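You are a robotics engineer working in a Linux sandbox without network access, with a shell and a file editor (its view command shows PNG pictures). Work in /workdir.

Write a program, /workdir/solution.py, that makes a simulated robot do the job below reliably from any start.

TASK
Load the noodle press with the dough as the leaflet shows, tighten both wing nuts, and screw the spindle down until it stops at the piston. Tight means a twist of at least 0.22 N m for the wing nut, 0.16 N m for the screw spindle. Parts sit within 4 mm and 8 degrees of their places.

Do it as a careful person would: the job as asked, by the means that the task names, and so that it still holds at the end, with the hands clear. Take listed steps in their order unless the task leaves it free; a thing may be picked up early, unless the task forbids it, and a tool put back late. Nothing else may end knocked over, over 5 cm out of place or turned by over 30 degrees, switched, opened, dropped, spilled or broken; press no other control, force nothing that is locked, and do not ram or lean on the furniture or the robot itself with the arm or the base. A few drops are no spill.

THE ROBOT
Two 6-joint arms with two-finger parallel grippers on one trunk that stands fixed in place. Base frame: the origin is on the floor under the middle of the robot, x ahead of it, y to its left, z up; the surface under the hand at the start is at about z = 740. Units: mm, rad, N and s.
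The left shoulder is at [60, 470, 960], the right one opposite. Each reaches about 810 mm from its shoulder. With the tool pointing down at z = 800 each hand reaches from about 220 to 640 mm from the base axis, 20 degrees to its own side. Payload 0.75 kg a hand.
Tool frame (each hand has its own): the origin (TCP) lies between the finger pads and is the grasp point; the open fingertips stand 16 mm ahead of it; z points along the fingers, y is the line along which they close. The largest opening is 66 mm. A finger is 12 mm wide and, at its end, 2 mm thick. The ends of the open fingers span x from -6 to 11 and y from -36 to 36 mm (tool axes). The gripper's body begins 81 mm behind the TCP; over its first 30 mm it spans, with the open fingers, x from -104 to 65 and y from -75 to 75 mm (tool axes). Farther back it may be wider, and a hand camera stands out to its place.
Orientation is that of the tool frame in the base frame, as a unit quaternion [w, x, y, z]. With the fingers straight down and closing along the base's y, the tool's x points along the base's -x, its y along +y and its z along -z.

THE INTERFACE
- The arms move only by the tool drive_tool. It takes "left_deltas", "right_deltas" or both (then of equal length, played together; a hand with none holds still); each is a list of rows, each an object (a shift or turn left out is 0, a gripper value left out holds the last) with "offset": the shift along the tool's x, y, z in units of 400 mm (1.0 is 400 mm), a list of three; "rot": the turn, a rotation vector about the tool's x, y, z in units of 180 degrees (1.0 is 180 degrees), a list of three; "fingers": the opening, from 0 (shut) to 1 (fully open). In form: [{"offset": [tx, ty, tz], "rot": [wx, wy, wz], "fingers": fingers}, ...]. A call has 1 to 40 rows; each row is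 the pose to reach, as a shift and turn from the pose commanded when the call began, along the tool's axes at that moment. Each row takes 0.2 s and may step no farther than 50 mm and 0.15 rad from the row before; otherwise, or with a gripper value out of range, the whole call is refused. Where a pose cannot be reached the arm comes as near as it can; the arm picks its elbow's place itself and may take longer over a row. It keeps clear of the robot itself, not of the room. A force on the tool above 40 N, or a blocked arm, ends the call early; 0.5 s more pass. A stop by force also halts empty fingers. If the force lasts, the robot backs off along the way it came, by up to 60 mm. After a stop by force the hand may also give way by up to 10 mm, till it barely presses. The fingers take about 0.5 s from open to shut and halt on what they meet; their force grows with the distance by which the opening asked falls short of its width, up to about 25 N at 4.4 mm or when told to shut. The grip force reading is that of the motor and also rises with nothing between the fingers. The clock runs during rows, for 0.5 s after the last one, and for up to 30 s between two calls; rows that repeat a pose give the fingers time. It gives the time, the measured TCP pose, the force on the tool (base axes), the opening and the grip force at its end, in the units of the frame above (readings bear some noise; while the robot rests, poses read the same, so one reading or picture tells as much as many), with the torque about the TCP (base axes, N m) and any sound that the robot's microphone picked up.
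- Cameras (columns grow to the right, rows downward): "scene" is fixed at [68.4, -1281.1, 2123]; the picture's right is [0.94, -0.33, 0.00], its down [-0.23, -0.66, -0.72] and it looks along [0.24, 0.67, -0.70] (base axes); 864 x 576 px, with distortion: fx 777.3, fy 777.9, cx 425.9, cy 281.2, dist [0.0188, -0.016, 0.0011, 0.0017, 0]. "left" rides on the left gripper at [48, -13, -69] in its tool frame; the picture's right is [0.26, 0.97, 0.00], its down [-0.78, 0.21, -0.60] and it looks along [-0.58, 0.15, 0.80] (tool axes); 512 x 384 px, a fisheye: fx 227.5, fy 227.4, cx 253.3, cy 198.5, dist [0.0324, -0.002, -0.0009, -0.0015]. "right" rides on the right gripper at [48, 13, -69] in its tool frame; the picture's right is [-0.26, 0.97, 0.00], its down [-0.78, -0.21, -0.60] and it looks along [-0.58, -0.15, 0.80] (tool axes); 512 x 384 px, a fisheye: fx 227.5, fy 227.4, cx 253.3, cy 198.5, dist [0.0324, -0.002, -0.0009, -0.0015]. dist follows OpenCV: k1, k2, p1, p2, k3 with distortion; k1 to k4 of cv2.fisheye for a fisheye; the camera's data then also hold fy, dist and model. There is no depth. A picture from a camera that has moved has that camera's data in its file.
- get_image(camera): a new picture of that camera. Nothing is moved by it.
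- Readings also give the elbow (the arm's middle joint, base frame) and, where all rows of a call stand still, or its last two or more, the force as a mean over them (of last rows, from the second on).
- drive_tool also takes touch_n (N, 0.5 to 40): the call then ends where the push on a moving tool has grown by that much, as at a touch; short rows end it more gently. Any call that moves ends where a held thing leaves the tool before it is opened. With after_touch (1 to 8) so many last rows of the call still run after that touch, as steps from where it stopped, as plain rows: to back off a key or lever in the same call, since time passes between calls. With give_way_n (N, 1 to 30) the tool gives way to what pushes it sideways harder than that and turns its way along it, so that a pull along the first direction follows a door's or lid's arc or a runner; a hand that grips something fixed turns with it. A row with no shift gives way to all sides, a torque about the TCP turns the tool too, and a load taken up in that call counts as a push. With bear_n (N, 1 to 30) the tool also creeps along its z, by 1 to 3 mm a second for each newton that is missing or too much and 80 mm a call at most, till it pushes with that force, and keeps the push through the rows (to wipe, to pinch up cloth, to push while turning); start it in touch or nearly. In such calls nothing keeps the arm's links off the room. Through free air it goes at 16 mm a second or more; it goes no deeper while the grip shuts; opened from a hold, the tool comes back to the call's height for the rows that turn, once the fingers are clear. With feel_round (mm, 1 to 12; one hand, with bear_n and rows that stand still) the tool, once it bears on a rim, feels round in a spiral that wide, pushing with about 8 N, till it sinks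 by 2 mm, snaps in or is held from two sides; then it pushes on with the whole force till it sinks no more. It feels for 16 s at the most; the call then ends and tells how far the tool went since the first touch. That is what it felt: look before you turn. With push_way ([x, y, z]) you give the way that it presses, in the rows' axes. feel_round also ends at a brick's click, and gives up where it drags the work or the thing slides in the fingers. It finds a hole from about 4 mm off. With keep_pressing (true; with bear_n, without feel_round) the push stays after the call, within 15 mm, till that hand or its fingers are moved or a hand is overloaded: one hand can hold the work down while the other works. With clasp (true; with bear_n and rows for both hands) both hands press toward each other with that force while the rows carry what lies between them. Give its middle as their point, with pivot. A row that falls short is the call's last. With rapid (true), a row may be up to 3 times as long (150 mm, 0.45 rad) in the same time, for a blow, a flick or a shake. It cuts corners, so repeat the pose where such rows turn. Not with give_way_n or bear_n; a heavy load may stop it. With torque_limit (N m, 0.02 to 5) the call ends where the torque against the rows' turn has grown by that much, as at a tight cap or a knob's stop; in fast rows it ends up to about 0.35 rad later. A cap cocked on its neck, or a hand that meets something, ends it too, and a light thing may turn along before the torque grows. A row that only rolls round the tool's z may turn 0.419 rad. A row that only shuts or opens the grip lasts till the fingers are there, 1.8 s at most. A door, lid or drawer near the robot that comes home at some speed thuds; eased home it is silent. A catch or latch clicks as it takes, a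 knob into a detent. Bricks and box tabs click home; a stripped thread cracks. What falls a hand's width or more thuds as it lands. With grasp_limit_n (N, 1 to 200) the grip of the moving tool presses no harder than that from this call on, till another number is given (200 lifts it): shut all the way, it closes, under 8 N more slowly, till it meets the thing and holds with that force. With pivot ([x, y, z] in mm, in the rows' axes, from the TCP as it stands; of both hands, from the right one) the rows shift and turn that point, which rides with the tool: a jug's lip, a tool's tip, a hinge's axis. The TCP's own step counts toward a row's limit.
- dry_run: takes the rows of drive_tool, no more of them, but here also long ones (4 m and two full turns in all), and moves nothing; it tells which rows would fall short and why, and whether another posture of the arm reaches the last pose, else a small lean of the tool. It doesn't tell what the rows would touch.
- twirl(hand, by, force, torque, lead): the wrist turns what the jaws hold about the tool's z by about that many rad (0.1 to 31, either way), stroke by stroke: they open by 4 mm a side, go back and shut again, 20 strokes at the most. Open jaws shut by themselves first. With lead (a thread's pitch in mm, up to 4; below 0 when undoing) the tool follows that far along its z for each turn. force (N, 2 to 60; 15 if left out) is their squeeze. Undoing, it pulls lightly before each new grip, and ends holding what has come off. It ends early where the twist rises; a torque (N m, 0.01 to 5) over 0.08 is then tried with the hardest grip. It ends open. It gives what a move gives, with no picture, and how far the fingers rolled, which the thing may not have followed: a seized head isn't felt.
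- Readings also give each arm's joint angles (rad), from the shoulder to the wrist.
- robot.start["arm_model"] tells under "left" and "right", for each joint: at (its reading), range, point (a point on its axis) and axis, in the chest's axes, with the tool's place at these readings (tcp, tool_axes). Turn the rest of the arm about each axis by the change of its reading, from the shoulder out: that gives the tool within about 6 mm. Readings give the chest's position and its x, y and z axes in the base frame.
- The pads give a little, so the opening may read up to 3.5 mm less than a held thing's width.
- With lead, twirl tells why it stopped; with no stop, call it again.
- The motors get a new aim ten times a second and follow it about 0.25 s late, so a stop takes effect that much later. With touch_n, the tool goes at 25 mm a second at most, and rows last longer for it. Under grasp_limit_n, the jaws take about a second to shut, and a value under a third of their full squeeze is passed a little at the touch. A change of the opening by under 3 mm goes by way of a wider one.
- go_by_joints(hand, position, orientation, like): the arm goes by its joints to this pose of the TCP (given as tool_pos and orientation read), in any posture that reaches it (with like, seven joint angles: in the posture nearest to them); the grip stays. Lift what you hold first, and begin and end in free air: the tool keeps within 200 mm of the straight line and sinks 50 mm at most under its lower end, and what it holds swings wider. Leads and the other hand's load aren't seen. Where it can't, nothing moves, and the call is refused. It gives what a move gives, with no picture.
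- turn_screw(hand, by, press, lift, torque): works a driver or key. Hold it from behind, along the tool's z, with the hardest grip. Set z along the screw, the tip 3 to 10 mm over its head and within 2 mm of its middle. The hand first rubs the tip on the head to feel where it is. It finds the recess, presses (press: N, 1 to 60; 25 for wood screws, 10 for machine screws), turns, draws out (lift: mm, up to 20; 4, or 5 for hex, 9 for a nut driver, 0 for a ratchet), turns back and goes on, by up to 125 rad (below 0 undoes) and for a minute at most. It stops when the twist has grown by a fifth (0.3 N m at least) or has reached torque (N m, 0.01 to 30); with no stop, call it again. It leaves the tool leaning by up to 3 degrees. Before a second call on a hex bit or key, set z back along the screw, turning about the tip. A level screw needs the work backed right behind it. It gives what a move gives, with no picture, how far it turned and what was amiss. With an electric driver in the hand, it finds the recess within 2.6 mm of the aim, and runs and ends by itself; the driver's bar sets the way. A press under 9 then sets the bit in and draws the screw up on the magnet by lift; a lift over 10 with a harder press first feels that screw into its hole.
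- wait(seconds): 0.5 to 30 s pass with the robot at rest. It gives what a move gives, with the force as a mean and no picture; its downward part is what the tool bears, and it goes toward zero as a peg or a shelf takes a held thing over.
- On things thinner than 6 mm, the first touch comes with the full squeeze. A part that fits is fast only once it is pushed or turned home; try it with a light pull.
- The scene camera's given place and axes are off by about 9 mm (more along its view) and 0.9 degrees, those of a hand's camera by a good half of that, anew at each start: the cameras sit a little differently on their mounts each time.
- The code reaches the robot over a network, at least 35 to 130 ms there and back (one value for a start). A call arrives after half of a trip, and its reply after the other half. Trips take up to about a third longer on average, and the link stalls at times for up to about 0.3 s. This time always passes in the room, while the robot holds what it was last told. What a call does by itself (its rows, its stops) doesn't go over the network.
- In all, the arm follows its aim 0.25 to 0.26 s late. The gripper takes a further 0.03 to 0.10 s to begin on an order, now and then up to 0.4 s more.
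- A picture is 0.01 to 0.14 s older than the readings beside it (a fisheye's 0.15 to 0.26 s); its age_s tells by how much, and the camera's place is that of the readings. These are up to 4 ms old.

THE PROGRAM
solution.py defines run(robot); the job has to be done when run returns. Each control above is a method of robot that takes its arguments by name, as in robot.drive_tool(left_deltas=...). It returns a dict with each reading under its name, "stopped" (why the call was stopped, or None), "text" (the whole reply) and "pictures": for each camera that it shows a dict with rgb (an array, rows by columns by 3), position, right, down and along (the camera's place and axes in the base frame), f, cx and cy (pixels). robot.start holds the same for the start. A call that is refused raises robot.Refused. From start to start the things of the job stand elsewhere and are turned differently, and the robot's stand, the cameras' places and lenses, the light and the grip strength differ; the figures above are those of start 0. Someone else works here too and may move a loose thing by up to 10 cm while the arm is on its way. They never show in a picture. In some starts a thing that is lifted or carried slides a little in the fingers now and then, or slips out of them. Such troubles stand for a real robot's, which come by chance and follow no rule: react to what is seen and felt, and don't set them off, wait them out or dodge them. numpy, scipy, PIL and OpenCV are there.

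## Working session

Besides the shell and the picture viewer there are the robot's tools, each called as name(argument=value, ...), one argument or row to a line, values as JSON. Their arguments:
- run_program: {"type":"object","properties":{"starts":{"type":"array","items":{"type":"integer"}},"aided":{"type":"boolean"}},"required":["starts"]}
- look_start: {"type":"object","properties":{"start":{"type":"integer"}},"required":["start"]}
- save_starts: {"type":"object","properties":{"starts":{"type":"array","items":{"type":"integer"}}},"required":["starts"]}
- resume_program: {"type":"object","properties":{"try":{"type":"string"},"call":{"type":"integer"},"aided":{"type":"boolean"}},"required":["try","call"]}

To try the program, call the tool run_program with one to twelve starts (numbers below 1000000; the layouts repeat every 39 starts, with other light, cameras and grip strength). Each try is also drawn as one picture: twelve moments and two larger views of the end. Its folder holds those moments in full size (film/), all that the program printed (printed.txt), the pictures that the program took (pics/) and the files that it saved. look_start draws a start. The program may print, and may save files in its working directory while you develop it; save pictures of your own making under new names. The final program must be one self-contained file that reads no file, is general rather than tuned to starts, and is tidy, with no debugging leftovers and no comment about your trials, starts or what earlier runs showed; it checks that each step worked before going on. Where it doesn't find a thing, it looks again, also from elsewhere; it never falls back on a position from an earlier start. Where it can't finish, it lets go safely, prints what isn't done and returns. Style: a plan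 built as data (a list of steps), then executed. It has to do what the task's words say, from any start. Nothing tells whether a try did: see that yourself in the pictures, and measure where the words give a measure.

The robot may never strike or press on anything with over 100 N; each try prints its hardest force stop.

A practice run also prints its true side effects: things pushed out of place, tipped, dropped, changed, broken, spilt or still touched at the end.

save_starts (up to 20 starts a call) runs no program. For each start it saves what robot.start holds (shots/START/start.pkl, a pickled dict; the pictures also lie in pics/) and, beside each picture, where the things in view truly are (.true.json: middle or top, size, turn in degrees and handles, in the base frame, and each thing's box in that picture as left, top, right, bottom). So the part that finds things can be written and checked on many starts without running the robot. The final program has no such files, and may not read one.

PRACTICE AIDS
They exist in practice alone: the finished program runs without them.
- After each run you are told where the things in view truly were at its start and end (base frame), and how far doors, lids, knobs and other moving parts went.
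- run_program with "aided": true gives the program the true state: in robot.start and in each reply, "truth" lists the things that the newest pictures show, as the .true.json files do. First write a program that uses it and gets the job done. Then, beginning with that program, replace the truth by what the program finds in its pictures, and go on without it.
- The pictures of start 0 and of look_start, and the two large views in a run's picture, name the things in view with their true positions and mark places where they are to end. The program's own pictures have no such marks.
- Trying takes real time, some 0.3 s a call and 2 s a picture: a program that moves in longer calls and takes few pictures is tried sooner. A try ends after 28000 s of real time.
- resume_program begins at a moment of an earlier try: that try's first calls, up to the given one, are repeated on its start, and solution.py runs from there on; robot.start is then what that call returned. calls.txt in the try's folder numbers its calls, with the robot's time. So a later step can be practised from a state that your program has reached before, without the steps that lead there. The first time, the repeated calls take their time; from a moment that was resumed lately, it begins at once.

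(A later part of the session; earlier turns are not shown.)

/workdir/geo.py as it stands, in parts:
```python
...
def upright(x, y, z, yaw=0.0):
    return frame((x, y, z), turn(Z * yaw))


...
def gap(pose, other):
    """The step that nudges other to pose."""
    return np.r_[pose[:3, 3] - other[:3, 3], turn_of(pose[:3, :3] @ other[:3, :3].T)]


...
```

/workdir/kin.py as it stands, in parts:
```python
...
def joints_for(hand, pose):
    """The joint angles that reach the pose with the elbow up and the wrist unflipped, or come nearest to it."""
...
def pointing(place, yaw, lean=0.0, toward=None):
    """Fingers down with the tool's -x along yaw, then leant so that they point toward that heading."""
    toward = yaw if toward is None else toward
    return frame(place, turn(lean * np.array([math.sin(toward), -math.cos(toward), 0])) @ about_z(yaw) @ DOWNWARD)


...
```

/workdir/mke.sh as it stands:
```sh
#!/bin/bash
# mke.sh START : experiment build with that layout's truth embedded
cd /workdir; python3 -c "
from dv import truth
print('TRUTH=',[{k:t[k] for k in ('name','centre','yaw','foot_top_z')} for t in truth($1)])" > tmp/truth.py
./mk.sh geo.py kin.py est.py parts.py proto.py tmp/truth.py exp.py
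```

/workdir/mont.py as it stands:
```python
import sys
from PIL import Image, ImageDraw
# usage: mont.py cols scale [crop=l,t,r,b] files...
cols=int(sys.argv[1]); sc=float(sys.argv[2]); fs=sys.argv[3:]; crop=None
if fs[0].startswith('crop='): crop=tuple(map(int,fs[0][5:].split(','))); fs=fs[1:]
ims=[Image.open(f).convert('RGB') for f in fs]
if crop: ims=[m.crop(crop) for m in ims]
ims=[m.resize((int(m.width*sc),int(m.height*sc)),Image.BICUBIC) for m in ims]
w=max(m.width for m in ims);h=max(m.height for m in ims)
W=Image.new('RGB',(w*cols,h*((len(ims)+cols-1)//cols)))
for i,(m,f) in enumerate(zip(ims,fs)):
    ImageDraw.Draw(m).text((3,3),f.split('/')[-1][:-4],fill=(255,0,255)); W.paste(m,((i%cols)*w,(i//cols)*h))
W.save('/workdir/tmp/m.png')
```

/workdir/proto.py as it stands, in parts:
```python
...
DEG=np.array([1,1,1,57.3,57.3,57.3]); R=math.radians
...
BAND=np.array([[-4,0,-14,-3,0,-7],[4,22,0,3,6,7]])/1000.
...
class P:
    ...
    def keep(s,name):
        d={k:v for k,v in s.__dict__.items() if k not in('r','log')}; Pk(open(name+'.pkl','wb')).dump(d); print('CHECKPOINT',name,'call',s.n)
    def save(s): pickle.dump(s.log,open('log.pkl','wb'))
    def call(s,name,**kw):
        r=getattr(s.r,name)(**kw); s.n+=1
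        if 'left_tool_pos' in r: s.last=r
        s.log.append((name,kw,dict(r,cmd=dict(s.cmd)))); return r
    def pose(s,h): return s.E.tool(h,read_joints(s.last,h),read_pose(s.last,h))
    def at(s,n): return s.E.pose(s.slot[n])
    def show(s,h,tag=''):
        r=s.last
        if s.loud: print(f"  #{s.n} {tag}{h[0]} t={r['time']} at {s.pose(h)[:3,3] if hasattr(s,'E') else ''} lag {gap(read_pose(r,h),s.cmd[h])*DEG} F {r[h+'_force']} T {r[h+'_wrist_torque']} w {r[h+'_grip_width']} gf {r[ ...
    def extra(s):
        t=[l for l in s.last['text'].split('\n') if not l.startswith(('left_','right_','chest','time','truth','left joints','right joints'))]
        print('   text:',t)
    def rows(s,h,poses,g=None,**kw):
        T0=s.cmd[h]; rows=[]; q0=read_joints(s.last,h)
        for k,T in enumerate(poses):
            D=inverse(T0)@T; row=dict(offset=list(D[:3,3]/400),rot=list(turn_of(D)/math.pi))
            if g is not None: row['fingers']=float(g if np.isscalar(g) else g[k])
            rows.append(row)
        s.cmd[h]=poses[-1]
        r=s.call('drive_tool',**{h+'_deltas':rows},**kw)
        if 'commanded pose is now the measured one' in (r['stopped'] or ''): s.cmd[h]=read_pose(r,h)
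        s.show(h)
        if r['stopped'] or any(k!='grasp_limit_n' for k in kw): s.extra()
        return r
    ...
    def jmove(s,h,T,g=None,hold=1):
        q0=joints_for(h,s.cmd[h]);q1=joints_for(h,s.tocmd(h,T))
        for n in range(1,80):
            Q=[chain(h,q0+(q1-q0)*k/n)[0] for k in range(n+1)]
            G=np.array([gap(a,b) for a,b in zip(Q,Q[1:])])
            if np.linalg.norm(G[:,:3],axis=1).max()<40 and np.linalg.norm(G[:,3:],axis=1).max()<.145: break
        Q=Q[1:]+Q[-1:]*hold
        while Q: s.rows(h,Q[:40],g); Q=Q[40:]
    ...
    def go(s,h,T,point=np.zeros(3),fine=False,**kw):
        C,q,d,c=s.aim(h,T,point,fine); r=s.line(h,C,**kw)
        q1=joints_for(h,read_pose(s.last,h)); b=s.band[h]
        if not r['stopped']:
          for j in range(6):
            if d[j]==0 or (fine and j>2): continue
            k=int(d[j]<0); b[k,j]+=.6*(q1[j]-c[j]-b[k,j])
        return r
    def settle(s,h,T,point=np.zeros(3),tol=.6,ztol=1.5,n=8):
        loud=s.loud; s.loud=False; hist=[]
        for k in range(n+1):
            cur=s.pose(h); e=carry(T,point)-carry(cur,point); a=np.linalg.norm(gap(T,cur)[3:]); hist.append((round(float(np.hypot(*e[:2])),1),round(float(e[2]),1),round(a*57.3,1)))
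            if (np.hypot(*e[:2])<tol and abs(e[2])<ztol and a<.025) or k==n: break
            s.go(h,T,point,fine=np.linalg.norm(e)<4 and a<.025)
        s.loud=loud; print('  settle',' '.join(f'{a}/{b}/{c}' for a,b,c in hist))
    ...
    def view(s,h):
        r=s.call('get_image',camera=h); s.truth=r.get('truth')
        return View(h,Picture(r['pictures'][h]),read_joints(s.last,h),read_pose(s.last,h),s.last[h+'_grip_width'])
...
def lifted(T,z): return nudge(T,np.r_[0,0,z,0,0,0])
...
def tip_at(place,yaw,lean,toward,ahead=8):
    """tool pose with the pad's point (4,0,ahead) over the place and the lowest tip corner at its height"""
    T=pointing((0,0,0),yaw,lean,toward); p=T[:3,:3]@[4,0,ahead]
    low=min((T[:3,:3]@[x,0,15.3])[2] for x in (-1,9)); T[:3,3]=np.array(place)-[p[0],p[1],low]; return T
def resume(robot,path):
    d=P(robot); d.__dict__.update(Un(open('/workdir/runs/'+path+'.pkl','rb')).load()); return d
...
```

```bash
cd /workdir; grep -v '515.0, -182' runs/020_start4/printed.txt | head -60| cut -c1-200; ls runs/020_start4/pics | tail -30 | head -30 | tr '\n' ' '; python3 mont.py 3 1 $(ls runs/020_start4/pics/*right.png | sed -n '2p;3p;4p;6p;10p;14p')
```

```text
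  sight nut2 0.74 [-0.5  -0.21 -0.06  0.    0.02 -0.06] -> [ 362.14 -321.16  739.99] 179.0
  settle 0.8/-3.9/0.3 0.3/-0.8/0.2
  settle 2.0/-4.5/0.4 1.7/-1.5/0.6 0.8/-1.0/0.3
  inhand nut2 0.35 [-2.76 -0.44  2.07 -2.05 -5.21  3.  ]
   TRUE wing nut [361.0, -320.0, 841.0] 178.0 tilt 1 [829.0, 854.0]
  held at [ 361.51 -318.29  827.2 ] [  3.4   -8.19 175.37]
CHECKPOINT nut_held call 115
36.8
CHECKPOINT nut_over call 119
   rehearse [ 1.43 -0.48 -0.33  0.06 -0.19  0.18]
  inhand nut2 0.57 [ 0.07 -0.04 -0.12 -0.18 -0.06  0.12]
  sight stand 0.8 [-0.95 -0.62  1.33 -0.31 -0.19 -0.28] -> [ 411.35 -100.09  740.08] 1.4
   rehearse [-0.58 -1.23 -0.67 -0.09  0.29 -0.1 ]
  inhand nut2 0.56 [-0.03  0.03 -0.38 -0.08 -0.38  0.06]
  sight stand 0.78 [-1.06 -1.01  1.08 -0.1  -0.27 -0.16] -> [ 411.21 -100.17  740.05] 1.4
   rehearse [-0.37 -0.4   1.51 -0.02 -0.01 -0.06]
   peck [0 0] [ 0.    0.72  0.34  0.03 -0.09  0.11] z -5.7 [1.9, 1.1, 1.1]
   TRUE wing nut [413.0, -157.0, 956.0] 135.0 tilt 6 [942.0, 970.0]
   TRUE press stand [436.0, -99.0, 844.0] -89.0 tilt 0 [740.0, 948.0]
CHECKPOINT nut_on call 127
  #128 r t=170.8 at [ 413.73 -154.56  965.59] lag [ 3.87 -0.73  5.6   0.11 -0.7   0.23] F [2.0, 0.4, 6.4] T [-0.02, 0.04, 0.03] w 36.8 gf 30.7  
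[ 412.7  -157.64  941.95]
   TRUE wing nut [413.0, -157.0, 956.0] 135.0 tilt 6 [942.0, 969.0]
  #130 r t=171.7 at [ 413.73 -154.56  965.29] lag [ 3.87 -0.73  7.3   0.15 -0.81  0.23] F [3.7, 0.9, 10.9] T [-0.03, 0.11, 0.03] w 36.8 gf 30.4  
[ 412.74 -157.62  941.64]
   TRUE wing nut [413.0, -157.0, 955.0] 135.0 tilt 5 [942.0, 969.0]
  #132 r t=172.6 at [ 413.69 -154.61  965.29] lag [ 3.87 -0.83  9.3   0.19 -0.91  0.23] F [2.3, 0.9, 13.4] T [-0.06, 0.22, 0.06] w 36.8 gf 30.3  
[ 412.75 -157.66  941.64]
   TRUE wing nut [413.0, -157.0, 955.0] 135.0 tilt 5 [942.0, 969.0]
  #134 r t=174.1 at [ 414.33 -155.41  965.47] lag [ 4.47 -1.63  9.4   0.15 -0.99  0.18] F [2.4, -0.2, 11.9] T [0.03, 0.06, 0.16] w 36.8 gf 29.5  
[ 413.04 -158.31  941.82]
   TRUE wing nut [413.0, -157.0, 956.0] 101.0 tilt 6 [942.0, 970.0]
   TRUE press stand [436.0, -99.0, 844.0] -89.0 tilt 0 [740.0, 948.0]
  #136 r t=175.4 at [ 414.55 -156.6   965.62] lag [ 4.67 -2.83  9.5  -0.05 -0.9   0.42] F [-0.7, -2.6, 11.7] T [0.11, -0.01, 0.13] w 36.8 gf 29.9  
[ 413.   -159.25  941.95]
   TRUE wing nut [413.0, -157.0, 956.0] 66.0 tilt 7 [942.0, 970.0]
   TRUE press stand [436.0, -99.0, 844.0] -89.0 tilt 0 [740.0, 948.0]
  #138 r t=176.8 at [ 413.78 -157.34  965.53] lag [ 3.87 -3.53  9.4  -0.07 -0.85  0.56] F [0.9, -1.2, 12.3] T [-0.08, 0.08, 0.13] w 36.8 gf 30.3  
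[ 412.22 -159.59  941.82]
   TRUE wing nut [413.0, -157.0, 956.0] 32.0 tilt 7 [941.0, 970.0]
   TRUE press stand [436.0, -99.0, 844.0] -89.0 tilt 0 [740.0, 948.0]
  #140 r t=178.1 at [ 412.89 -157.94  965.43] lag [ 2.97 -4.13  9.3  -0.25 -0.73  0.19] F [-5.4, -6.6, 8.2] T [0.08, -0.03, 0.14] w 36.8 gf 30.0  
[ 411.52 -159.93  941.68]
   TRUE wing nut [413.0, -157.0, 956.0] -3.0 tilt 5 [942.0, 969.0]
   TRUE press stand [436.0, -99.0, 844.0] -89.0 tilt 0 [740.0, 948.0]
CHECKPOINT nut_turned call 141
  #142 r t=179.4 at [ 414.37 -154.42  958.2 ] lag [ 4.57 -0.63  2.2  -0.02 -0.82  0.02] F [1.0, -0.1, 2.2] T [-0.05, 0.02, 0.04] w 49.7 gf 0.1  
   TRUE wing nut [413.0, -158.0, 954.0] -3.0 tilt 0 [942.0, 966.0]
   TRUE press stand [436.0, -99.0, 844.0] -89.0 tilt 0 [740.0, 948.0]
125_right.json 125_right.png 129_right.json 129_right.png 140_right.json 140_right.png 148_right.json 148_right.png 150_right.json 150_right.png 154_right.json 154_right.png 156_right.json 156_right.png 158_right.json 158_right.png 160_right.json 160_right.png 162_right.json 162_right.png 164_right.json 164_right.png 166_right.json 166_right.png 169_right.json 169_right.png 171_right.json 171_right.png 
```

View /workdir/tmp/m.png

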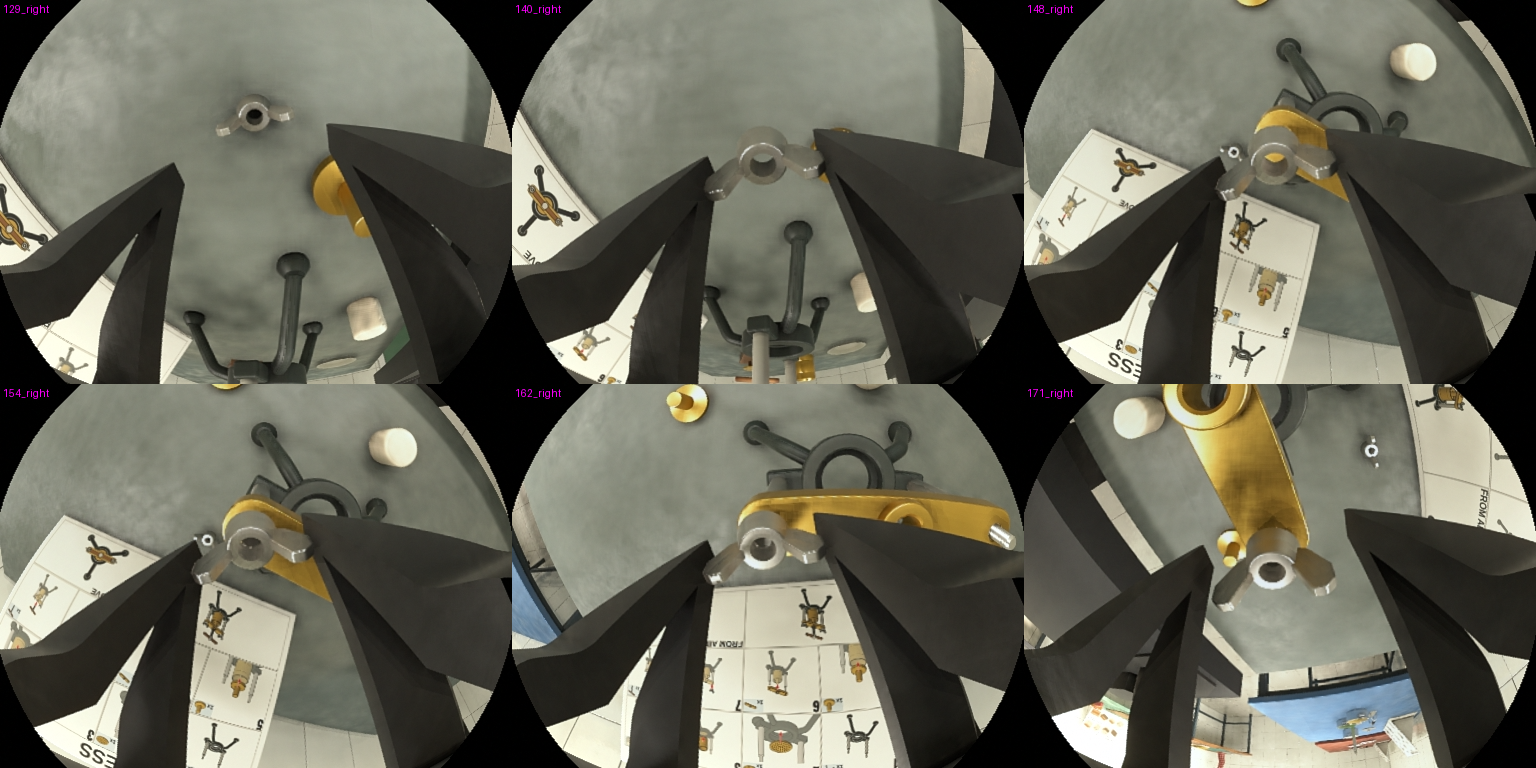

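```bash
cd /workdir; cat > exp.py <<'E'
def nuts(d):
    for t in d.truth:
        if t['name'] in('wing nut','press stand') and t['centre'][2]>800: print('   TRUE',t['name'],t['centre'],t['yaw'],'tilt',t['tilt'],t['foot_top_z'])
def run(robot):
    d=resume(robot,'020_start4/nut_turned'); d.n=142
    try:
        h='right'; d.loud=False; d.held.pop(h); d.band[h]=BAND.copy()
        O=upright(413,-158,942,R(-3)); N=d.at('stand')@upright(0,-58,202); O[:3,3]=N[:3,3]
        T=tip_at(O[:3,3]+Z*6,R(-93),0,0,11); print(gap(T,d.pose(h))*DEG)
        d.go(h,lifted(T,8)); d.settle(h,T); d.loud=True; d.keep('at_nut')
        for k in range(8):
            r=d.call('twirl',hand=h,by=6.28,lead=1.25,torque=.3); d.show(h); d.extra(); print(r['right_joint angles']); d.view(h); nuts(d)
            if r['stopped']: break
        print(r['text'])
    finally: d.save()
E
./mke.sh 4
```

```text
(no output)
```

resume_program(
  try="020_start4",
  call=142,
  aided=true,
)

```text
start 4: the program ran to its end; ended at 231 s after 11 calls; force stops 0; side effects: press nut is still touched; picture: runs/021_start4/film.png
truly, at the start (base frame, mm): noodle disc middle [559.0, 244.0, 782.0], turned 63.0 degrees; press barrel middle [441.0, 329.0, 775.0], turned -95.0 degrees; rice dough roll middle [290.0, -57.0, 762.0], turned 172.0 degrees; piston middle [316.0, -261.0, 762.0], turned 74.0 degrees; bridge bar middle [461.0, -400.0, 750.0], turned 159.0 degrees; wing nut middle [515.0, -182.0, 752.0], turned -90.0 degrees; wing nut middle [362.0, -321.0, 752.0], turned 179.0 degrees; screw spindle middle [531.0, 190.0, 786.0], turned -27.0 degrees; press stand middle [444.0, -30.0, 844.0], turned -90.0 degrees; steel saucer middle [320.0, 290.0, 745.0], turned 90.0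 degrees; parts block middle [545.0, 217.0, 760.0], turned -117.0 degrees; leaflet middle [673.0, -211.0, 873.0], turned -85.0 degrees
truly, at the end (base frame, mm): press barrel middle [441.0, 329.0, 775.0], turned -95.0 degrees; rice dough roll middle [290.0, -57.0, 762.0], turned 172.0 degrees; piston middle [316.0, -261.0, 762.0], turned 74.0 degrees; bridge bar middle [412.0, -100.0, 931.0], turned -88.0 degrees; wing nut middle [515.0, -182.0, 752.0], turned -90.0 degrees; wing nut middle [413.0, -158.0, 954.0], turned -3.0 degrees; screw spindle middle [531.0, 190.0, 786.0], turned -27.0 degrees; press stand middle [436.0, -99.0, 844.0], turned -89.0 degrees; leaflet middle [673.0, -211.0, 873.0], turned -85.0 degrees; steel saucer middle [320.0, 290.0, 745.0], turned 90.0 degrees; parts block middle [545.0, 217.0, 760.0], turned -117.0 degrees
[-0.52 -4.39 -2.13  6.1  -2.3  -0.22]
  settle 1.0/-6.8/0.6 0.6/-0.1/0.3 0.7/0.6/0.2 0.9/0.7/0.1 1.0/0.9/0.1 1.5/1.2/0.4 0.6/2.4/0.3 0.7/2.5/0.3 1.2/2.4/0.4
CHECKPOINT at_nut call 151
  #152 r t=230.8 at [ 410.03 -158.77  957.74] lag [ -1.46   5.26  -2.54   6.21  -7.13 110.75] F [2.2, 1.7, 2.7] T [-0.12, 0.0, 0.04] w 17.7 gf 13.2 the grip shut on nothing 
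   text: ['fingers rolled: 0.0', 'strokes: 0', 'stopped: the grip shut on nothing']
[0.691, 0.403, 0.0, 1.344, 0.093, 1.4, 0.382]
   TRUE wing nut [413.0, -158.0, 954.0] -3.0 tilt 0 [942.0, 966.0]
   TRUE press stand [436.0, -99.0, 844.0] -89.0 tilt 0 [740.0, 948.0]
time: 230.8
left_tool_pos: [329.0, 398.3, 1019.0]
left_orientation: [-0.01, -0.002, 1.0, -0.017]
left_force: [0.4, -0.2, -0.6]
left_mean force: [0.01, -0.01, 0.08]
left_wrist_torque: [0.05, -0.01, 0.02]
left_grip_width: 35.7
left_finger_force: 0.0
left_joint angles: [0.234, -0.248, 0.0, 1.976, 0.038, 1.426, 0.23]
left_elbow: [43.5, 474.9, 1263.6]
right_tool_pos: [408.8, -158.5, 961.3]
right_orientation: [-0.024, -0.144, 0.989, 0.038]
right_force: [2.2, 1.7, 2.7]
right_mean force: [2.53, 1.88, 1.65]
right_wrist_torque: [-0.12, 0.0, 0.04]
right_grip_width: 17.7
right_finger_force: 13.2
right_joint angles: [0.691, 0.403, 0.0, 1.344, 0.093, 1.4, 0.382]
right_elbow: [195.9, -358.6, 1213.4]
chest position: [-0.2, 0.0, 959.9]
chest axes: [[1.0, 0.0, 0.0], [0.0, 1.0, 0.0], [0.0, 0.0, 1.0]]
fingers rolled: 0.0
strokes: 0
stopped: the grip shut on nothing
```

```bash
cd /workdir; tail -14 runs/021_start4/calls.txt | cut -c1-200; ls runs/021_start4/pics runs/021_start4/film
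```

```text
140 178.1 s drive_tool
141 178.2 s get_image
142 179.4 s drive_tool
143 180.5 s drive_tool
144 181.3 s drive_tool
145 182.1 s drive_tool
146 182.9 s drive_tool
147 183.8 s drive_tool
148 184.6 s drive_tool
149 185.4 s drive_tool
150 186.2 s drive_tool
151 187.1 s drive_tool
152 230.8 s twirl
153 231.0 s get_image
runs/021_start4/film:
00_141s.png
01_149s.png
02_149s.png
03_157s.png
04_166s.png
05_166s.png
06_175s.png
07_175s.png
08_185s.png
09_231s.png
10_231s.png
11_231s.png

runs/021_start4/pics:
184_right.json
184_right.png
```

View /workdir/runs/021_start4/film.png

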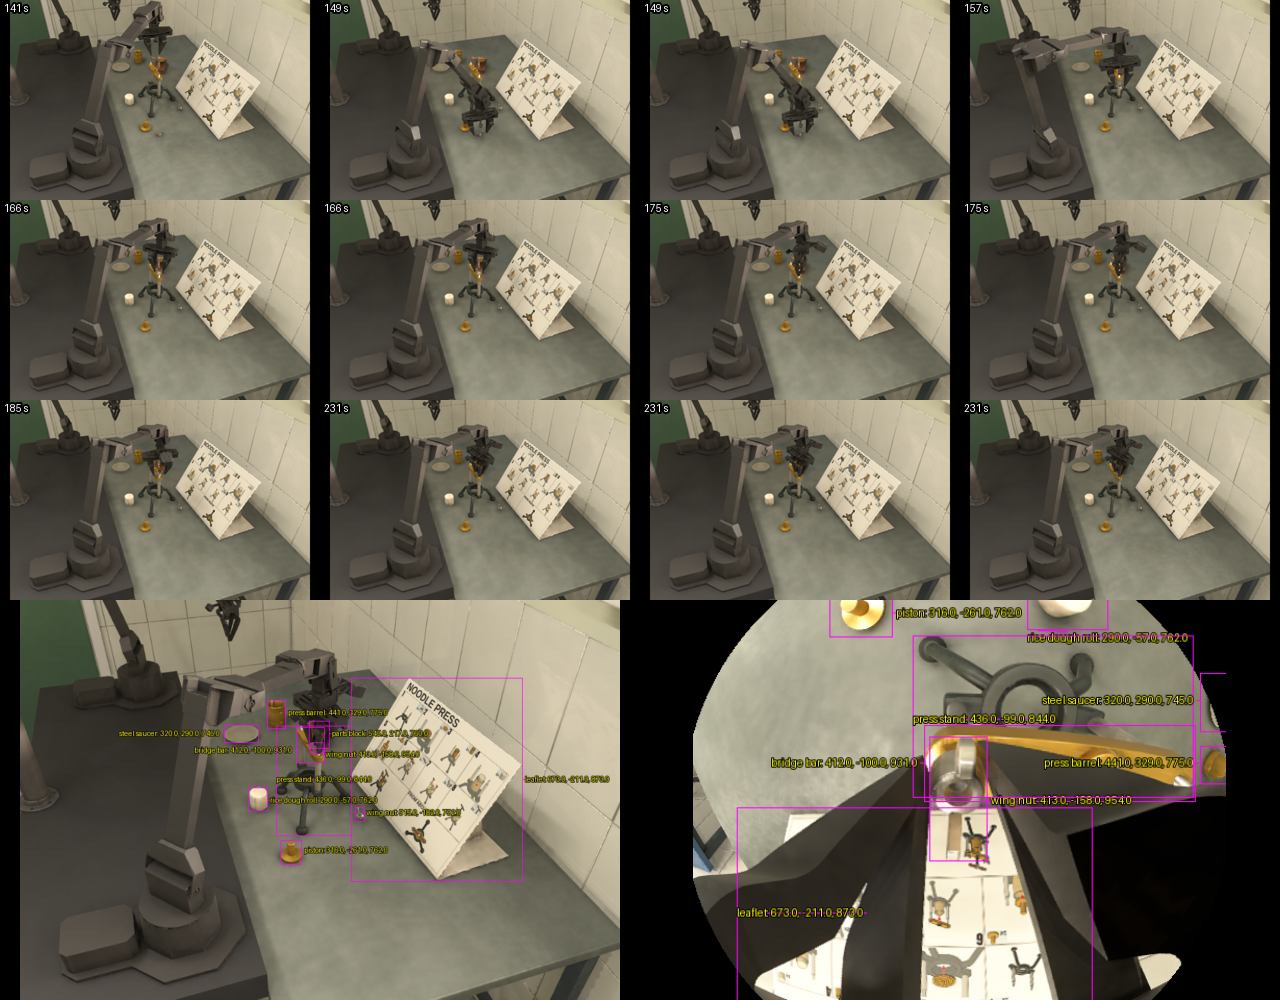

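```bash
cd /workdir; cat > exp.py <<'E'
def nuts(d):
    for t in d.truth:
        if t['name'] in('wing nut','press stand') and t['centre'][2]>800: print('   TRUE',t['name'],t['centre'],t['yaw'],'tilt',t['tilt'],t['foot_top_z'])
def roll(T,a): return T@upright(0,0,0,a)
def run(robot):
    d=resume(robot,'020_start4/nut_turned'); d.n=142
    try:
        h='right'; d.loud=False; d.held.pop(h); d.band[h]=BAND.copy()
        N=d.at('stand')@upright(0,-58,202)
        T=pointing(N[:3,3]+Z*(4+15.3),R(177))
        if joints_for(h,T)[5]>0: pass
        print(joints_for(h,T),joints_for(h,roll(T,math.pi/2)))
        d.go(h,lifted(d.pose(h),25)); d.jmove(h,lifted(T,25)); d.go(h,lifted(T,10),step=8); d.settle(h,T,tol=.8,n=3); d.loud=True; d.keep('at_nut')
        C=d.cmd[h]
        for k in range(10):
            d.rows(h,[C]*2,0,grasp_limit_n=15)
            P_=lifted(C,0 if k<4 else -3)
            d.rows(h,[roll(P_,math.pi*j/8) for j in range(1,9)]); d.view(h); nuts(d)
            d.loud=False; d.rows(h,[d.cmd[h]],52/66); d.rows(h,[roll(C,math.pi*j/8) for j in range(7,-1,-1)]); d.loud=True
        d.keep('some')
    finally: d.save()
E
./mke.sh 4
```

```text
(no output)
```

resume_program(
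  try="020_start4",
  call=142,
  aided=true,
)

```text
start 4: the program crashed; ended at 226 s after 27 calls; force stops 0; side effects: press nut is still touched; picture: runs/022_start4/film.png
truly, at the start (base frame, mm): noodle disc middle [559.0, 244.0, 782.0], turned 63.0 degrees; press barrel middle [441.0, 329.0, 775.0], turned -95.0 degrees; rice dough roll middle [290.0, -57.0, 762.0], turned 172.0 degrees; piston middle [316.0, -261.0, 762.0], turned 74.0 degrees; bridge bar middle [461.0, -400.0, 750.0], turned 159.0 degrees; wing nut middle [515.0, -182.0, 752.0], turned -90.0 degrees; wing nut middle [362.0, -321.0, 752.0], turned 179.0 degrees; screw spindle middle [531.0, 190.0, 786.0], turned -27.0 degrees; press stand middle [444.0, -30.0, 844.0], turned -90.0 degrees; steel saucer middle [320.0, 290.0, 745.0], turned 90.0 degrees; parts block middle [545.0, 217.0, 760.0], turned -117.0 degrees; leaflet middle [673.0, -211.0, 873.0], turned -85.0 degrees
truly, at the end (base frame, mm): noodle disc middle [559.0, 244.0, 782.0], turned 63.0 degrees; press barrel middle [441.0, 329.0, 775.0], turned -95.0 degrees; rice dough roll middle [290.0, -57.0, 762.0], turned 172.0 degrees; piston middle [316.0, -261.0, 762.0], turned 74.0 degrees; bridge bar middle [412.0, -101.0, 931.0], turned -89.0 degrees; wing nut middle [515.0, -182.0, 752.0], turned -90.0 degrees; wing nut middle [413.0, -159.0, 952.0], turned -1.0 degrees; screw spindle middle [531.0, 190.0, 786.0], turned -27.0 degrees; press stand middle [436.0, -100.0, 844.0], turned -89.0 degrees; leaflet middle [673.0, -211.0, 873.0], turned -85.0 degrees; steel saucer middle [320.0, 290.0, 745.0], turned 90.0 degrees; parts block middle [545.0, 217.0, 760.0], turned -117.0 degrees
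   0.04 -0.79  0.75] F [2.4, 2.5, 3.5] T [0.0, -0.05, 0.11] w 17.8 gf 14.3  
   TRUE wing nut [413.0, -158.0, 954.0] 178.0 tilt 0 [942.0, 966.0]
   TRUE press stand [436.0, -100.0, 844.0] -89.0 tilt 0 [740.0, 948.0]
  #153 r t=201.3 at [ 411.34 -158.09  958.03] lag [ 1.05  1.86  0.8   0.15 -0.3  -0.16] F [-3.1, -1.2, -0.8] T [0.08, -0.08, -0.02] w 17.5 gf 14.7  
  #154 r t=203.6 at [ 412.57 -157.97  957.47] lag [ 2.25  1.96  0.2   0.04 -0.67  0.75] F [-3.0, -1.7, 0.1] T [0.19, -0.18, 0.09] w 17.5 gf 14.3  
   TRUE wing nut [413.0, -158.0, 953.0] -2.0 tilt 0 [941.0, 965.0]
   TRUE press stand [436.0, -100.0, 844.0] -89.0 tilt 0 [740.0, 948.0]
  #158 r t=209.5 at [ 411.93 -158.15  956.56] lag [ 1.65  1.76 -0.7   0.04 -0.3  -0.05] F [-2.1, -1.7, 0.2] T [0.15, -0.1, -0.02] w 17.7 gf 14.8  
  #159 r t=211.8 at [ 411.95 -158.18  956.16] lag [ 1.65  1.76 -1.1  -0.06 -0.56  0.87] F [0.5, 1.3, 0.6] T [0.07, 0.0, 0.09] w 17.6 gf 14.0  
   TRUE wing nut [413.0, -158.0, 953.0] 179.0 tilt 0 [941.0, 965.0]
   TRUE press stand [436.0, -100.0, 844.0] -89.0 tilt 0 [740.0, 948.0]
  #163 r t=217.7 at [ 411.24 -158.39  955.74] lag [ 0.95  1.56 -1.5  -0.08 -0.3  -0.04] F [0.8, 1.8, -0.2] T [0.0, -0.03, -0.05] w 17.7 gf 14.1  
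  #164 r t=219.9 at [ 411.64 -158.37  955.36] lag [ 1.35  1.56 -1.9  -0.06 -0.44  0.87] F [2.0, 0.8, 0.8] T [0.17, -0.05, 0.14] w 17.7 gf 14.1  
   TRUE wing nut [413.0, -158.0, 952.0] -1.0 tilt 0 [940.0, 964.0]
   TRUE press stand [436.0, -100.0, 844.0] -89.0 tilt 0 [740.0, 948.0]
  #168 r t=225.8 at [ 410.77 -158.63  955.63] lag [ 0.45  1.36 -1.6  -0.29 -0.06  0.09] F [2.2, 3.2, 1.9] T [-0.07, 0.14, 0.0] w 17.6 gf 14.2  
Traceback (most recent call last):
  File "solution.py", line 939, in run
    d.rows(h,[roll(P_,math.pi*j/8) for j in range(1,9)]); d.view(h); nuts(d)
    ~~~~~~^^^^^^^^^^^^^^^^^^^^^^^^^^^^^^^^^^^^^^^^^^^^^^
  File "solution.py", line 734, in rows
    r=s.call('drive_tool',**{h+'_deltas':rows},**kw)
  File "solution.py", line 716, in call
    r=getattr(s.r,name)(**kw); s.n+=1
Refused: row 1 steps farther than a row can; nothing moved
```

```bash
cd /workdir; cat runs/022_start4/printed.txt | cut -c1-200 | head -24
```

```text
[ 0.72  0.41  1.33  0.    1.4  -2.37] [ 0.72  0.41  1.33  0.    1.4  -0.79]
  settle 0.9/-8.7/0.3 1.3/-0.6/0.3 0.8/0.7/0.2
CHECKPOINT at_nut call 147
  #148 r t=193.0 at [ 411.68 -158.24  959.02] lag [ 1.35  1.66  1.7   0.03 -0.65  0.17] F [-3.6, -2.2, 1.0] T [0.04, -0.22, -0.03] w 17.8 gf 13.7  
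  #149 r t=195.3 at [ 412.18 -158.08  958.37] lag [ 1.85  1.86  1.1   0.04 -0.79  0.75] F [2.4, 2.5, 3.5] T [0.0, -0.05, 0.11] w 17.8 gf 14.3  
   TRUE wing nut [413.0, -158.0, 954.0] 178.0 tilt 0 [942.0, 966.0]
   TRUE press stand [436.0, -100.0, 844.0] -89.0 tilt 0 [740.0, 948.0]
  #153 r t=201.3 at [ 411.34 -158.09  958.03] lag [ 1.05  1.86  0.8   0.15 -0.3  -0.16] F [-3.1, -1.2, -0.8] T [0.08, -0.08, -0.02] w 17.5 gf 14.7  
  #154 r t=203.6 at [ 412.57 -157.97  957.47] lag [ 2.25  1.96  0.2   0.04 -0.67  0.75] F [-3.0, -1.7, 0.1] T [0.19, -0.18, 0.09] w 17.5 gf 14.3  
   TRUE wing nut [413.0, -158.0, 953.0] -2.0 tilt 0 [941.0, 965.0]
   TRUE press stand [436.0, -100.0, 844.0] -89.0 tilt 0 [740.0, 948.0]
  #158 r t=209.5 at [ 411.93 -158.15  956.56] lag [ 1.65  1.76 -0.7   0.04 -0.3  -0.05] F [-2.1, -1.7, 0.2] T [0.15, -0.1, -0.02] w 17.7 gf 14.8  
  #159 r t=211.8 at [ 411.95 -158.18  956.16] lag [ 1.65  1.76 -1.1  -0.06 -0.56  0.87] F [0.5, 1.3, 0.6] T [0.07, 0.0, 0.09] w 17.6 gf 14.0  
   TRUE wing nut [413.0, -158.0, 953.0] 179.0 tilt 0 [941.0, 965.0]
   TRUE press stand [436.0, -100.0, 844.0] -89.0 tilt 0 [740.0, 948.0]
  #163 r t=217.7 at [ 411.24 -158.39  955.74] lag [ 0.95  1.56 -1.5  -0.08 -0.3  -0.04] F [0.8, 1.8, -0.2] T [0.0, -0.03, -0.05] w 17.7 gf 14.1  
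  #164 r t=219.9 at [ 411.64 -158.37  955.36] lag [ 1.35  1.56 -1.9  -0.06 -0.44  0.87] F [2.0, 0.8, 0.8] T [0.17, -0.05, 0.14] w 17.7 gf 14.1  
   TRUE wing nut [413.0, -158.0, 952.0] -1.0 tilt 0 [940.0, 964.0]
   TRUE press stand [436.0, -100.0, 844.0] -89.0 tilt 0 [740.0, 948.0]
  #168 r t=225.8 at [ 410.77 -158.63  955.63] lag [ 0.45  1.36 -1.6  -0.29 -0.06  0.09] F [2.2, 3.2, 1.9] T [-0.07, 0.14, 0.0] w 17.6 gf 14.2  
Traceback (most recent call last):
```

```bash
cd /workdir; cat > exp.py <<'E'
def nuts(d):
    for t in d.truth:
        if t['name'] in('wing nut','press stand') and t['centre'][2]>800: print('   TRUE',t['name'],t['centre'],t['yaw'],'tilt',t['tilt'],t['foot_top_z'])
def roll(T,a): return T@upright(0,0,0,a)
def run(robot):
    d=resume(robot,'022_start4/at_nut'); d.n=168
    try:
        h='right'; d.loud=False
        C=d.cmd[h]; C=lifted(C,-2)
        for k in range(16):
            C=lifted(C,-.625)
            d.rows(h,[C]*2,0,grasp_limit_n=15); d.keep(f's{k}')
            r=d.rows(h,[roll(C,math.pi*j/8) for j in range(1,9)],torque_limit=.12) if k>5 else d.rows(h,[roll(C,math.pi*j/8) for j in range(1,9)]); d.show(h)
            if r['stopped']: break
            d.rows(h,[d.cmd[h]],52/66); d.rows(h,[roll(C,math.pi*j/8) for j in range(7,-1,-1)])
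        d.view(h); nuts(d); d.keep('seated'); d.loud=True; print(d.last['right_joint angles'])
        d.rows(h,[d.cmd[h]]*3,0,grasp_limit_n=200)
        for k in range(12):
            d.rows(h,[roll(d.cmd[h],.04)]*3); print(d.last['right_joint angles'][-1]); 
            if k%2: d.view(h); nuts(d)
            if abs(d.last['right_wrist_torque'][2])>.7: break
        d.keep('tight')
    finally: d.save()
E
sed -i "s/if r\['stopped'\] or any(k!='grasp_limit_n' for k in kw): s.extra()/if r['stopped'] or r.get('sound'): s.extra()/" proto.py; ./mke.sh 4
```

```text
(no output)
```

resume_program(
  try="022_start4",
  call=168,
  aided=true,
)

```text
start 4: the program ran to its end; ended at 312 s after 54 calls; force stops 0; side effects: press bridge is still touched; press nut is still touched; picture: runs/023_start4/film.png
truly, at the start (base frame, mm): noodle disc middle [559.0, 244.0, 782.0], turned 63.0 degrees; press barrel middle [441.0, 329.0, 775.0], turned -95.0 degrees; rice dough roll middle [290.0, -57.0, 762.0], turned 172.0 degrees; piston middle [316.0, -261.0, 762.0], turned 74.0 degrees; bridge bar middle [461.0, -400.0, 750.0], turned 159.0 degrees; wing nut middle [515.0, -182.0, 752.0], turned -90.0 degrees; wing nut middle [362.0, -321.0, 752.0], turned 179.0 degrees; screw spindle middle [531.0, 190.0, 786.0], turned -27.0 degrees; press stand middle [444.0, -30.0, 844.0], turned -90.0 degrees; steel saucer middle [320.0, 290.0, 745.0], turned 90.0 degrees; parts block middle [545.0, 217.0, 760.0], turned -117.0 degrees; leaflet middle [673.0, -211.0, 873.0], turned -85.0 degrees
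truly, at the end (base frame, mm): press barrel middle [441.0, 329.0, 775.0], turned -95.0 degrees; rice dough roll middle [290.0, -57.0, 762.0], turned 172.0 degrees; piston middle [316.0, -261.0, 762.0], turned 74.0 degrees; bridge bar middle [410.0, -101.0, 931.0], turned -90.0 degrees; wing nut middle [515.0, -182.0, 752.0], turned -90.0 degrees; wing nut middle [411.0, -160.0, 947.0], turned -46.0 degrees; screw spindle middle [531.0, 190.0, 786.0], turned -27.0 degrees; press stand middle [435.0, -102.0, 844.0], turned -90.0 degrees; leaflet middle [673.0, -211.0, 873.0], turned -85.0 degrees; steel saucer middle [320.0, 290.0, 745.0], turned 90.0 degrees; parts block middle [545.0, 217.0, 760.0], turned -117.0 degrees
[-0.5  -0.3   0.   -0.06 -0.05  1.25] F [-2.1, -2.0, -1.4] T [0.25, -0.16, 0.27] w 16.8 gf 30.1  
-1.562
   TRUE wing nut [411.0, -160.0, 947.0] -24.0 tilt 0 [935.0, 959.0]
   TRUE press stand [435.0, -102.0, 844.0] -90.0 tilt 0 [740.0, 948.0]
  #208 r t=300.1 at [ 412.64 -164.23  950.01] lag [-0.7  -0.4  -0.1  -0.1  -0.05  1.24] F [-0.2, -0.5, 0.8] T [0.25, -0.14, 0.35] w 16.8 gf 29.9  
-1.524
  #209 r t=301.3 at [ 412.45 -164.34  950.  ] lag [-0.9  -0.5  -0.1  -0.18  0.1   1.33] F [-3.6, -3.2, -1.0] T [0.27, -0.19, 0.28] w 16.8 gf 29.9  
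-1.484
   TRUE wing nut [411.0, -160.0, 947.0] -29.0 tilt 0 [935.0, 959.0]
   TRUE press stand [435.0, -102.0, 844.0] -90.0 tilt 0 [740.0, 948.0]
  #211 r t=302.6 at [ 412.45 -164.34  950.  ] lag [-0.9  -0.5  -0.1  -0.06  0.13  1.57] F [0.1, -1.3, 2.8] T [0.11, -0.14, 0.32] w 16.8 gf 29.7  
-1.447
  #212 r t=303.9 at [ 412.25 -164.45  950.  ] lag [-1.1  -0.6  -0.1  -0.1   0.14  1.44] F [1.7, 0.7, 4.6] T [0.08, 0.13, 0.44] w 16.8 gf 29.8  
-1.405
   TRUE wing nut [411.0, -160.0, 947.0] -33.0 tilt 0 [935.0, 959.0]
   TRUE press stand [435.0, -102.0, 844.0] -90.0 tilt 0 [740.0, 948.0]
  #214 r t=305.2 at [ 412.15 -164.55  950.01] lag [-1.2  -0.7  -0.1  -0.13  0.14  1.73] F [-1.0, -1.3, 3.2] T [0.12, -0.11, 0.39] w 16.5 gf 30.0  
-1.37
  #215 r t=306.4 at [ 411.85 -164.46  949.89] lag [-1.5  -0.6  -0.2  -0.17  0.15  1.35] F [-3.7, -4.0, 1.9] T [0.23, -0.17, 0.34] w 16.5 gf 30.3  
-1.325
   TRUE wing nut [411.0, -160.0, 947.0] -38.0 tilt 0 [935.0, 959.0]
   TRUE press stand [435.0, -102.0, 844.0] -90.0 tilt 0 [740.0, 948.0]
  #217 r t=307.8 at [ 411.75 -164.57  949.89] lag [-1.6  -0.7  -0.2  -0.29  0.22  1.58] F [-0.8, -1.6, 2.0] T [0.24, -0.03, 0.41] w 16.5 gf 29.8  
-1.288
  #218 r t=309.0 at [ 411.56 -164.67  949.89] lag [-1.8  -0.8  -0.2  -0.23  0.17  1.64] F [-3.5, -3.2, 1.2] T [0.26, -0.11, 0.51] w 16.5 gf 29.8  
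-1.25
   TRUE wing nut [411.0, -160.0, 947.0] -42.0 tilt 0 [935.0, 959.0]
   TRUE press stand [435.0, -102.0, 844.0] -90.0 tilt 0 [740.0, 948.0]
  #220 r t=310.3 at [ 411.38 -164.65  949.95] lag [-2.   -0.8  -0.2  -0.26  0.18  1.64] F [-2.5, -3.2, 2.6] T [0.22, -0.03, 0.46] w 16.5 gf 30.0  
-1.208
  #221 r t=311.6 at [ 411.28 -164.86  950.06] lag [-2.1  -1.   -0.1  -0.37  0.27  1.65] F [-3.2, -4.2, 0.2] T [0.13, -0.14, 0.51] w 16.6 gf 29.6  
-1.168
   TRUE wing nut [411.0, -160.0, 947.0] -46.0 tilt 0 [935.0, 959.0]
   TRUE press stand [435.0, -102.0, 844.0] -90.0 tilt 0 [740.0, 948.0]
CHECKPOINT tight call 222
```

```bash
cd /workdir; cat runs/023_start4/printed.txt | grep -v CHECKPOINT | cut -c1-220 | head -32
```

```text
   text: ['stopped in row 3 (right hand): the torque grew by the amount asked; the commanded pose is now the measured one']
   TRUE wing nut [411.0, -160.0, 947.0] -21.0 tilt 0 [935.0, 959.0]
   TRUE press stand [435.0, -102.0, 844.0] -90.0 tilt 0 [740.0, 948.0]
[0.686, 0.408, 0.0, 1.361, 0.073, 1.381, -1.621]
  #204 r t=296.3 at [ 413.04 -163.93  950.21] lag [-0.3  -0.1   0.1  -0.1   0.04  0.26] F [0.5, 0.2, 0.5] T [0.23, -0.05, -0.03] w 16.8 gf 30.0  
  #205 r t=297.6 at [ 412.92 -164.01  950.21] lag [-0.4  -0.2   0.1  -0.01 -0.05  1.52] F [-2.3, -1.5, -0.3] T [0.2, -0.18, 0.33] w 16.8 gf 29.6  
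-1.607
  #206 r t=298.8 at [ 412.83 -164.12  950.11] lag [-0.5  -0.3   0.   -0.06 -0.05  1.25] F [-2.1, -2.0, -1.4] T [0.25, -0.16, 0.27] w 16.8 gf 30.1  
-1.562
   TRUE wing nut [411.0, -160.0, 947.0] -24.0 tilt 0 [935.0, 959.0]
   TRUE press stand [435.0, -102.0, 844.0] -90.0 tilt 0 [740.0, 948.0]
  #208 r t=300.1 at [ 412.64 -164.23  950.01] lag [-0.7  -0.4  -0.1  -0.1  -0.05  1.24] F [-0.2, -0.5, 0.8] T [0.25, -0.14, 0.35] w 16.8 gf 29.9  
-1.524
  #209 r t=301.3 at [ 412.45 -164.34  950.  ] lag [-0.9  -0.5  -0.1  -0.18  0.1   1.33] F [-3.6, -3.2, -1.0] T [0.27, -0.19, 0.28] w 16.8 gf 29.9  
-1.484
   TRUE wing nut [411.0, -160.0, 947.0] -29.0 tilt 0 [935.0, 959.0]
   TRUE press stand [435.0, -102.0, 844.0] -90.0 tilt 0 [740.0, 948.0]
  #211 r t=302.6 at [ 412.45 -164.34  950.  ] lag [-0.9  -0.5  -0.1  -0.06  0.13  1.57] F [0.1, -1.3, 2.8] T [0.11, -0.14, 0.32] w 16.8 gf 29.7  
-1.447
  #212 r t=303.9 at [ 412.25 -164.45  950.  ] lag [-1.1  -0.6  -0.1  -0.1   0.14  1.44] F [1.7, 0.7, 4.6] T [0.08, 0.13, 0.44] w 16.8 gf 29.8  
-1.405
   TRUE wing nut [411.0, -160.0, 947.0] -33.0 tilt 0 [935.0, 959.0]
   TRUE press stand [435.0, -102.0, 844.0] -90.0 tilt 0 [740.0, 948.0]
  #214 r t=305.2 at [ 412.15 -164.55  950.01] lag [-1.2  -0.7  -0.1  -0.13  0.14  1.73] F [-1.0, -1.3, 3.2] T [0.12, -0.11, 0.39] w 16.5 gf 30.0  
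-1.37
  #215 r t=306.4 at [ 411.85 -164.46  949.89] lag [-1.5  -0.6  -0.2  -0.17  0.15  1.35] F [-3.7, -4.0, 1.9] T [0.23, -0.17, 0.34] w 16.5 gf 30.3  
-1.325
   TRUE wing nut [411.0, -160.0, 947.0] -38.0 tilt 0 [935.0, 959.0]
   TRUE press stand [435.0, -102.0, 844.0] -90.0 tilt 0 [740.0, 948.0]
  #217 r t=307.8 at [ 411.75 -164.57  949.89] lag [-1.6  -0.7  -0.2  -0.29  0.22  1.58] F [-0.8, -1.6, 2.0] T [0.24, -0.03, 0.41] w 16.5 gf 29.8  
-1.288
  #218 r t=309.0 at [ 411.56 -164.67  949.89] lag [-1.8  -0.8  -0.2  -0.23  0.17  1.64] F [-3.5, -3.2, 1.2] T [0.26, -0.11, 0.51] w 16.5 gf 29.8  
```

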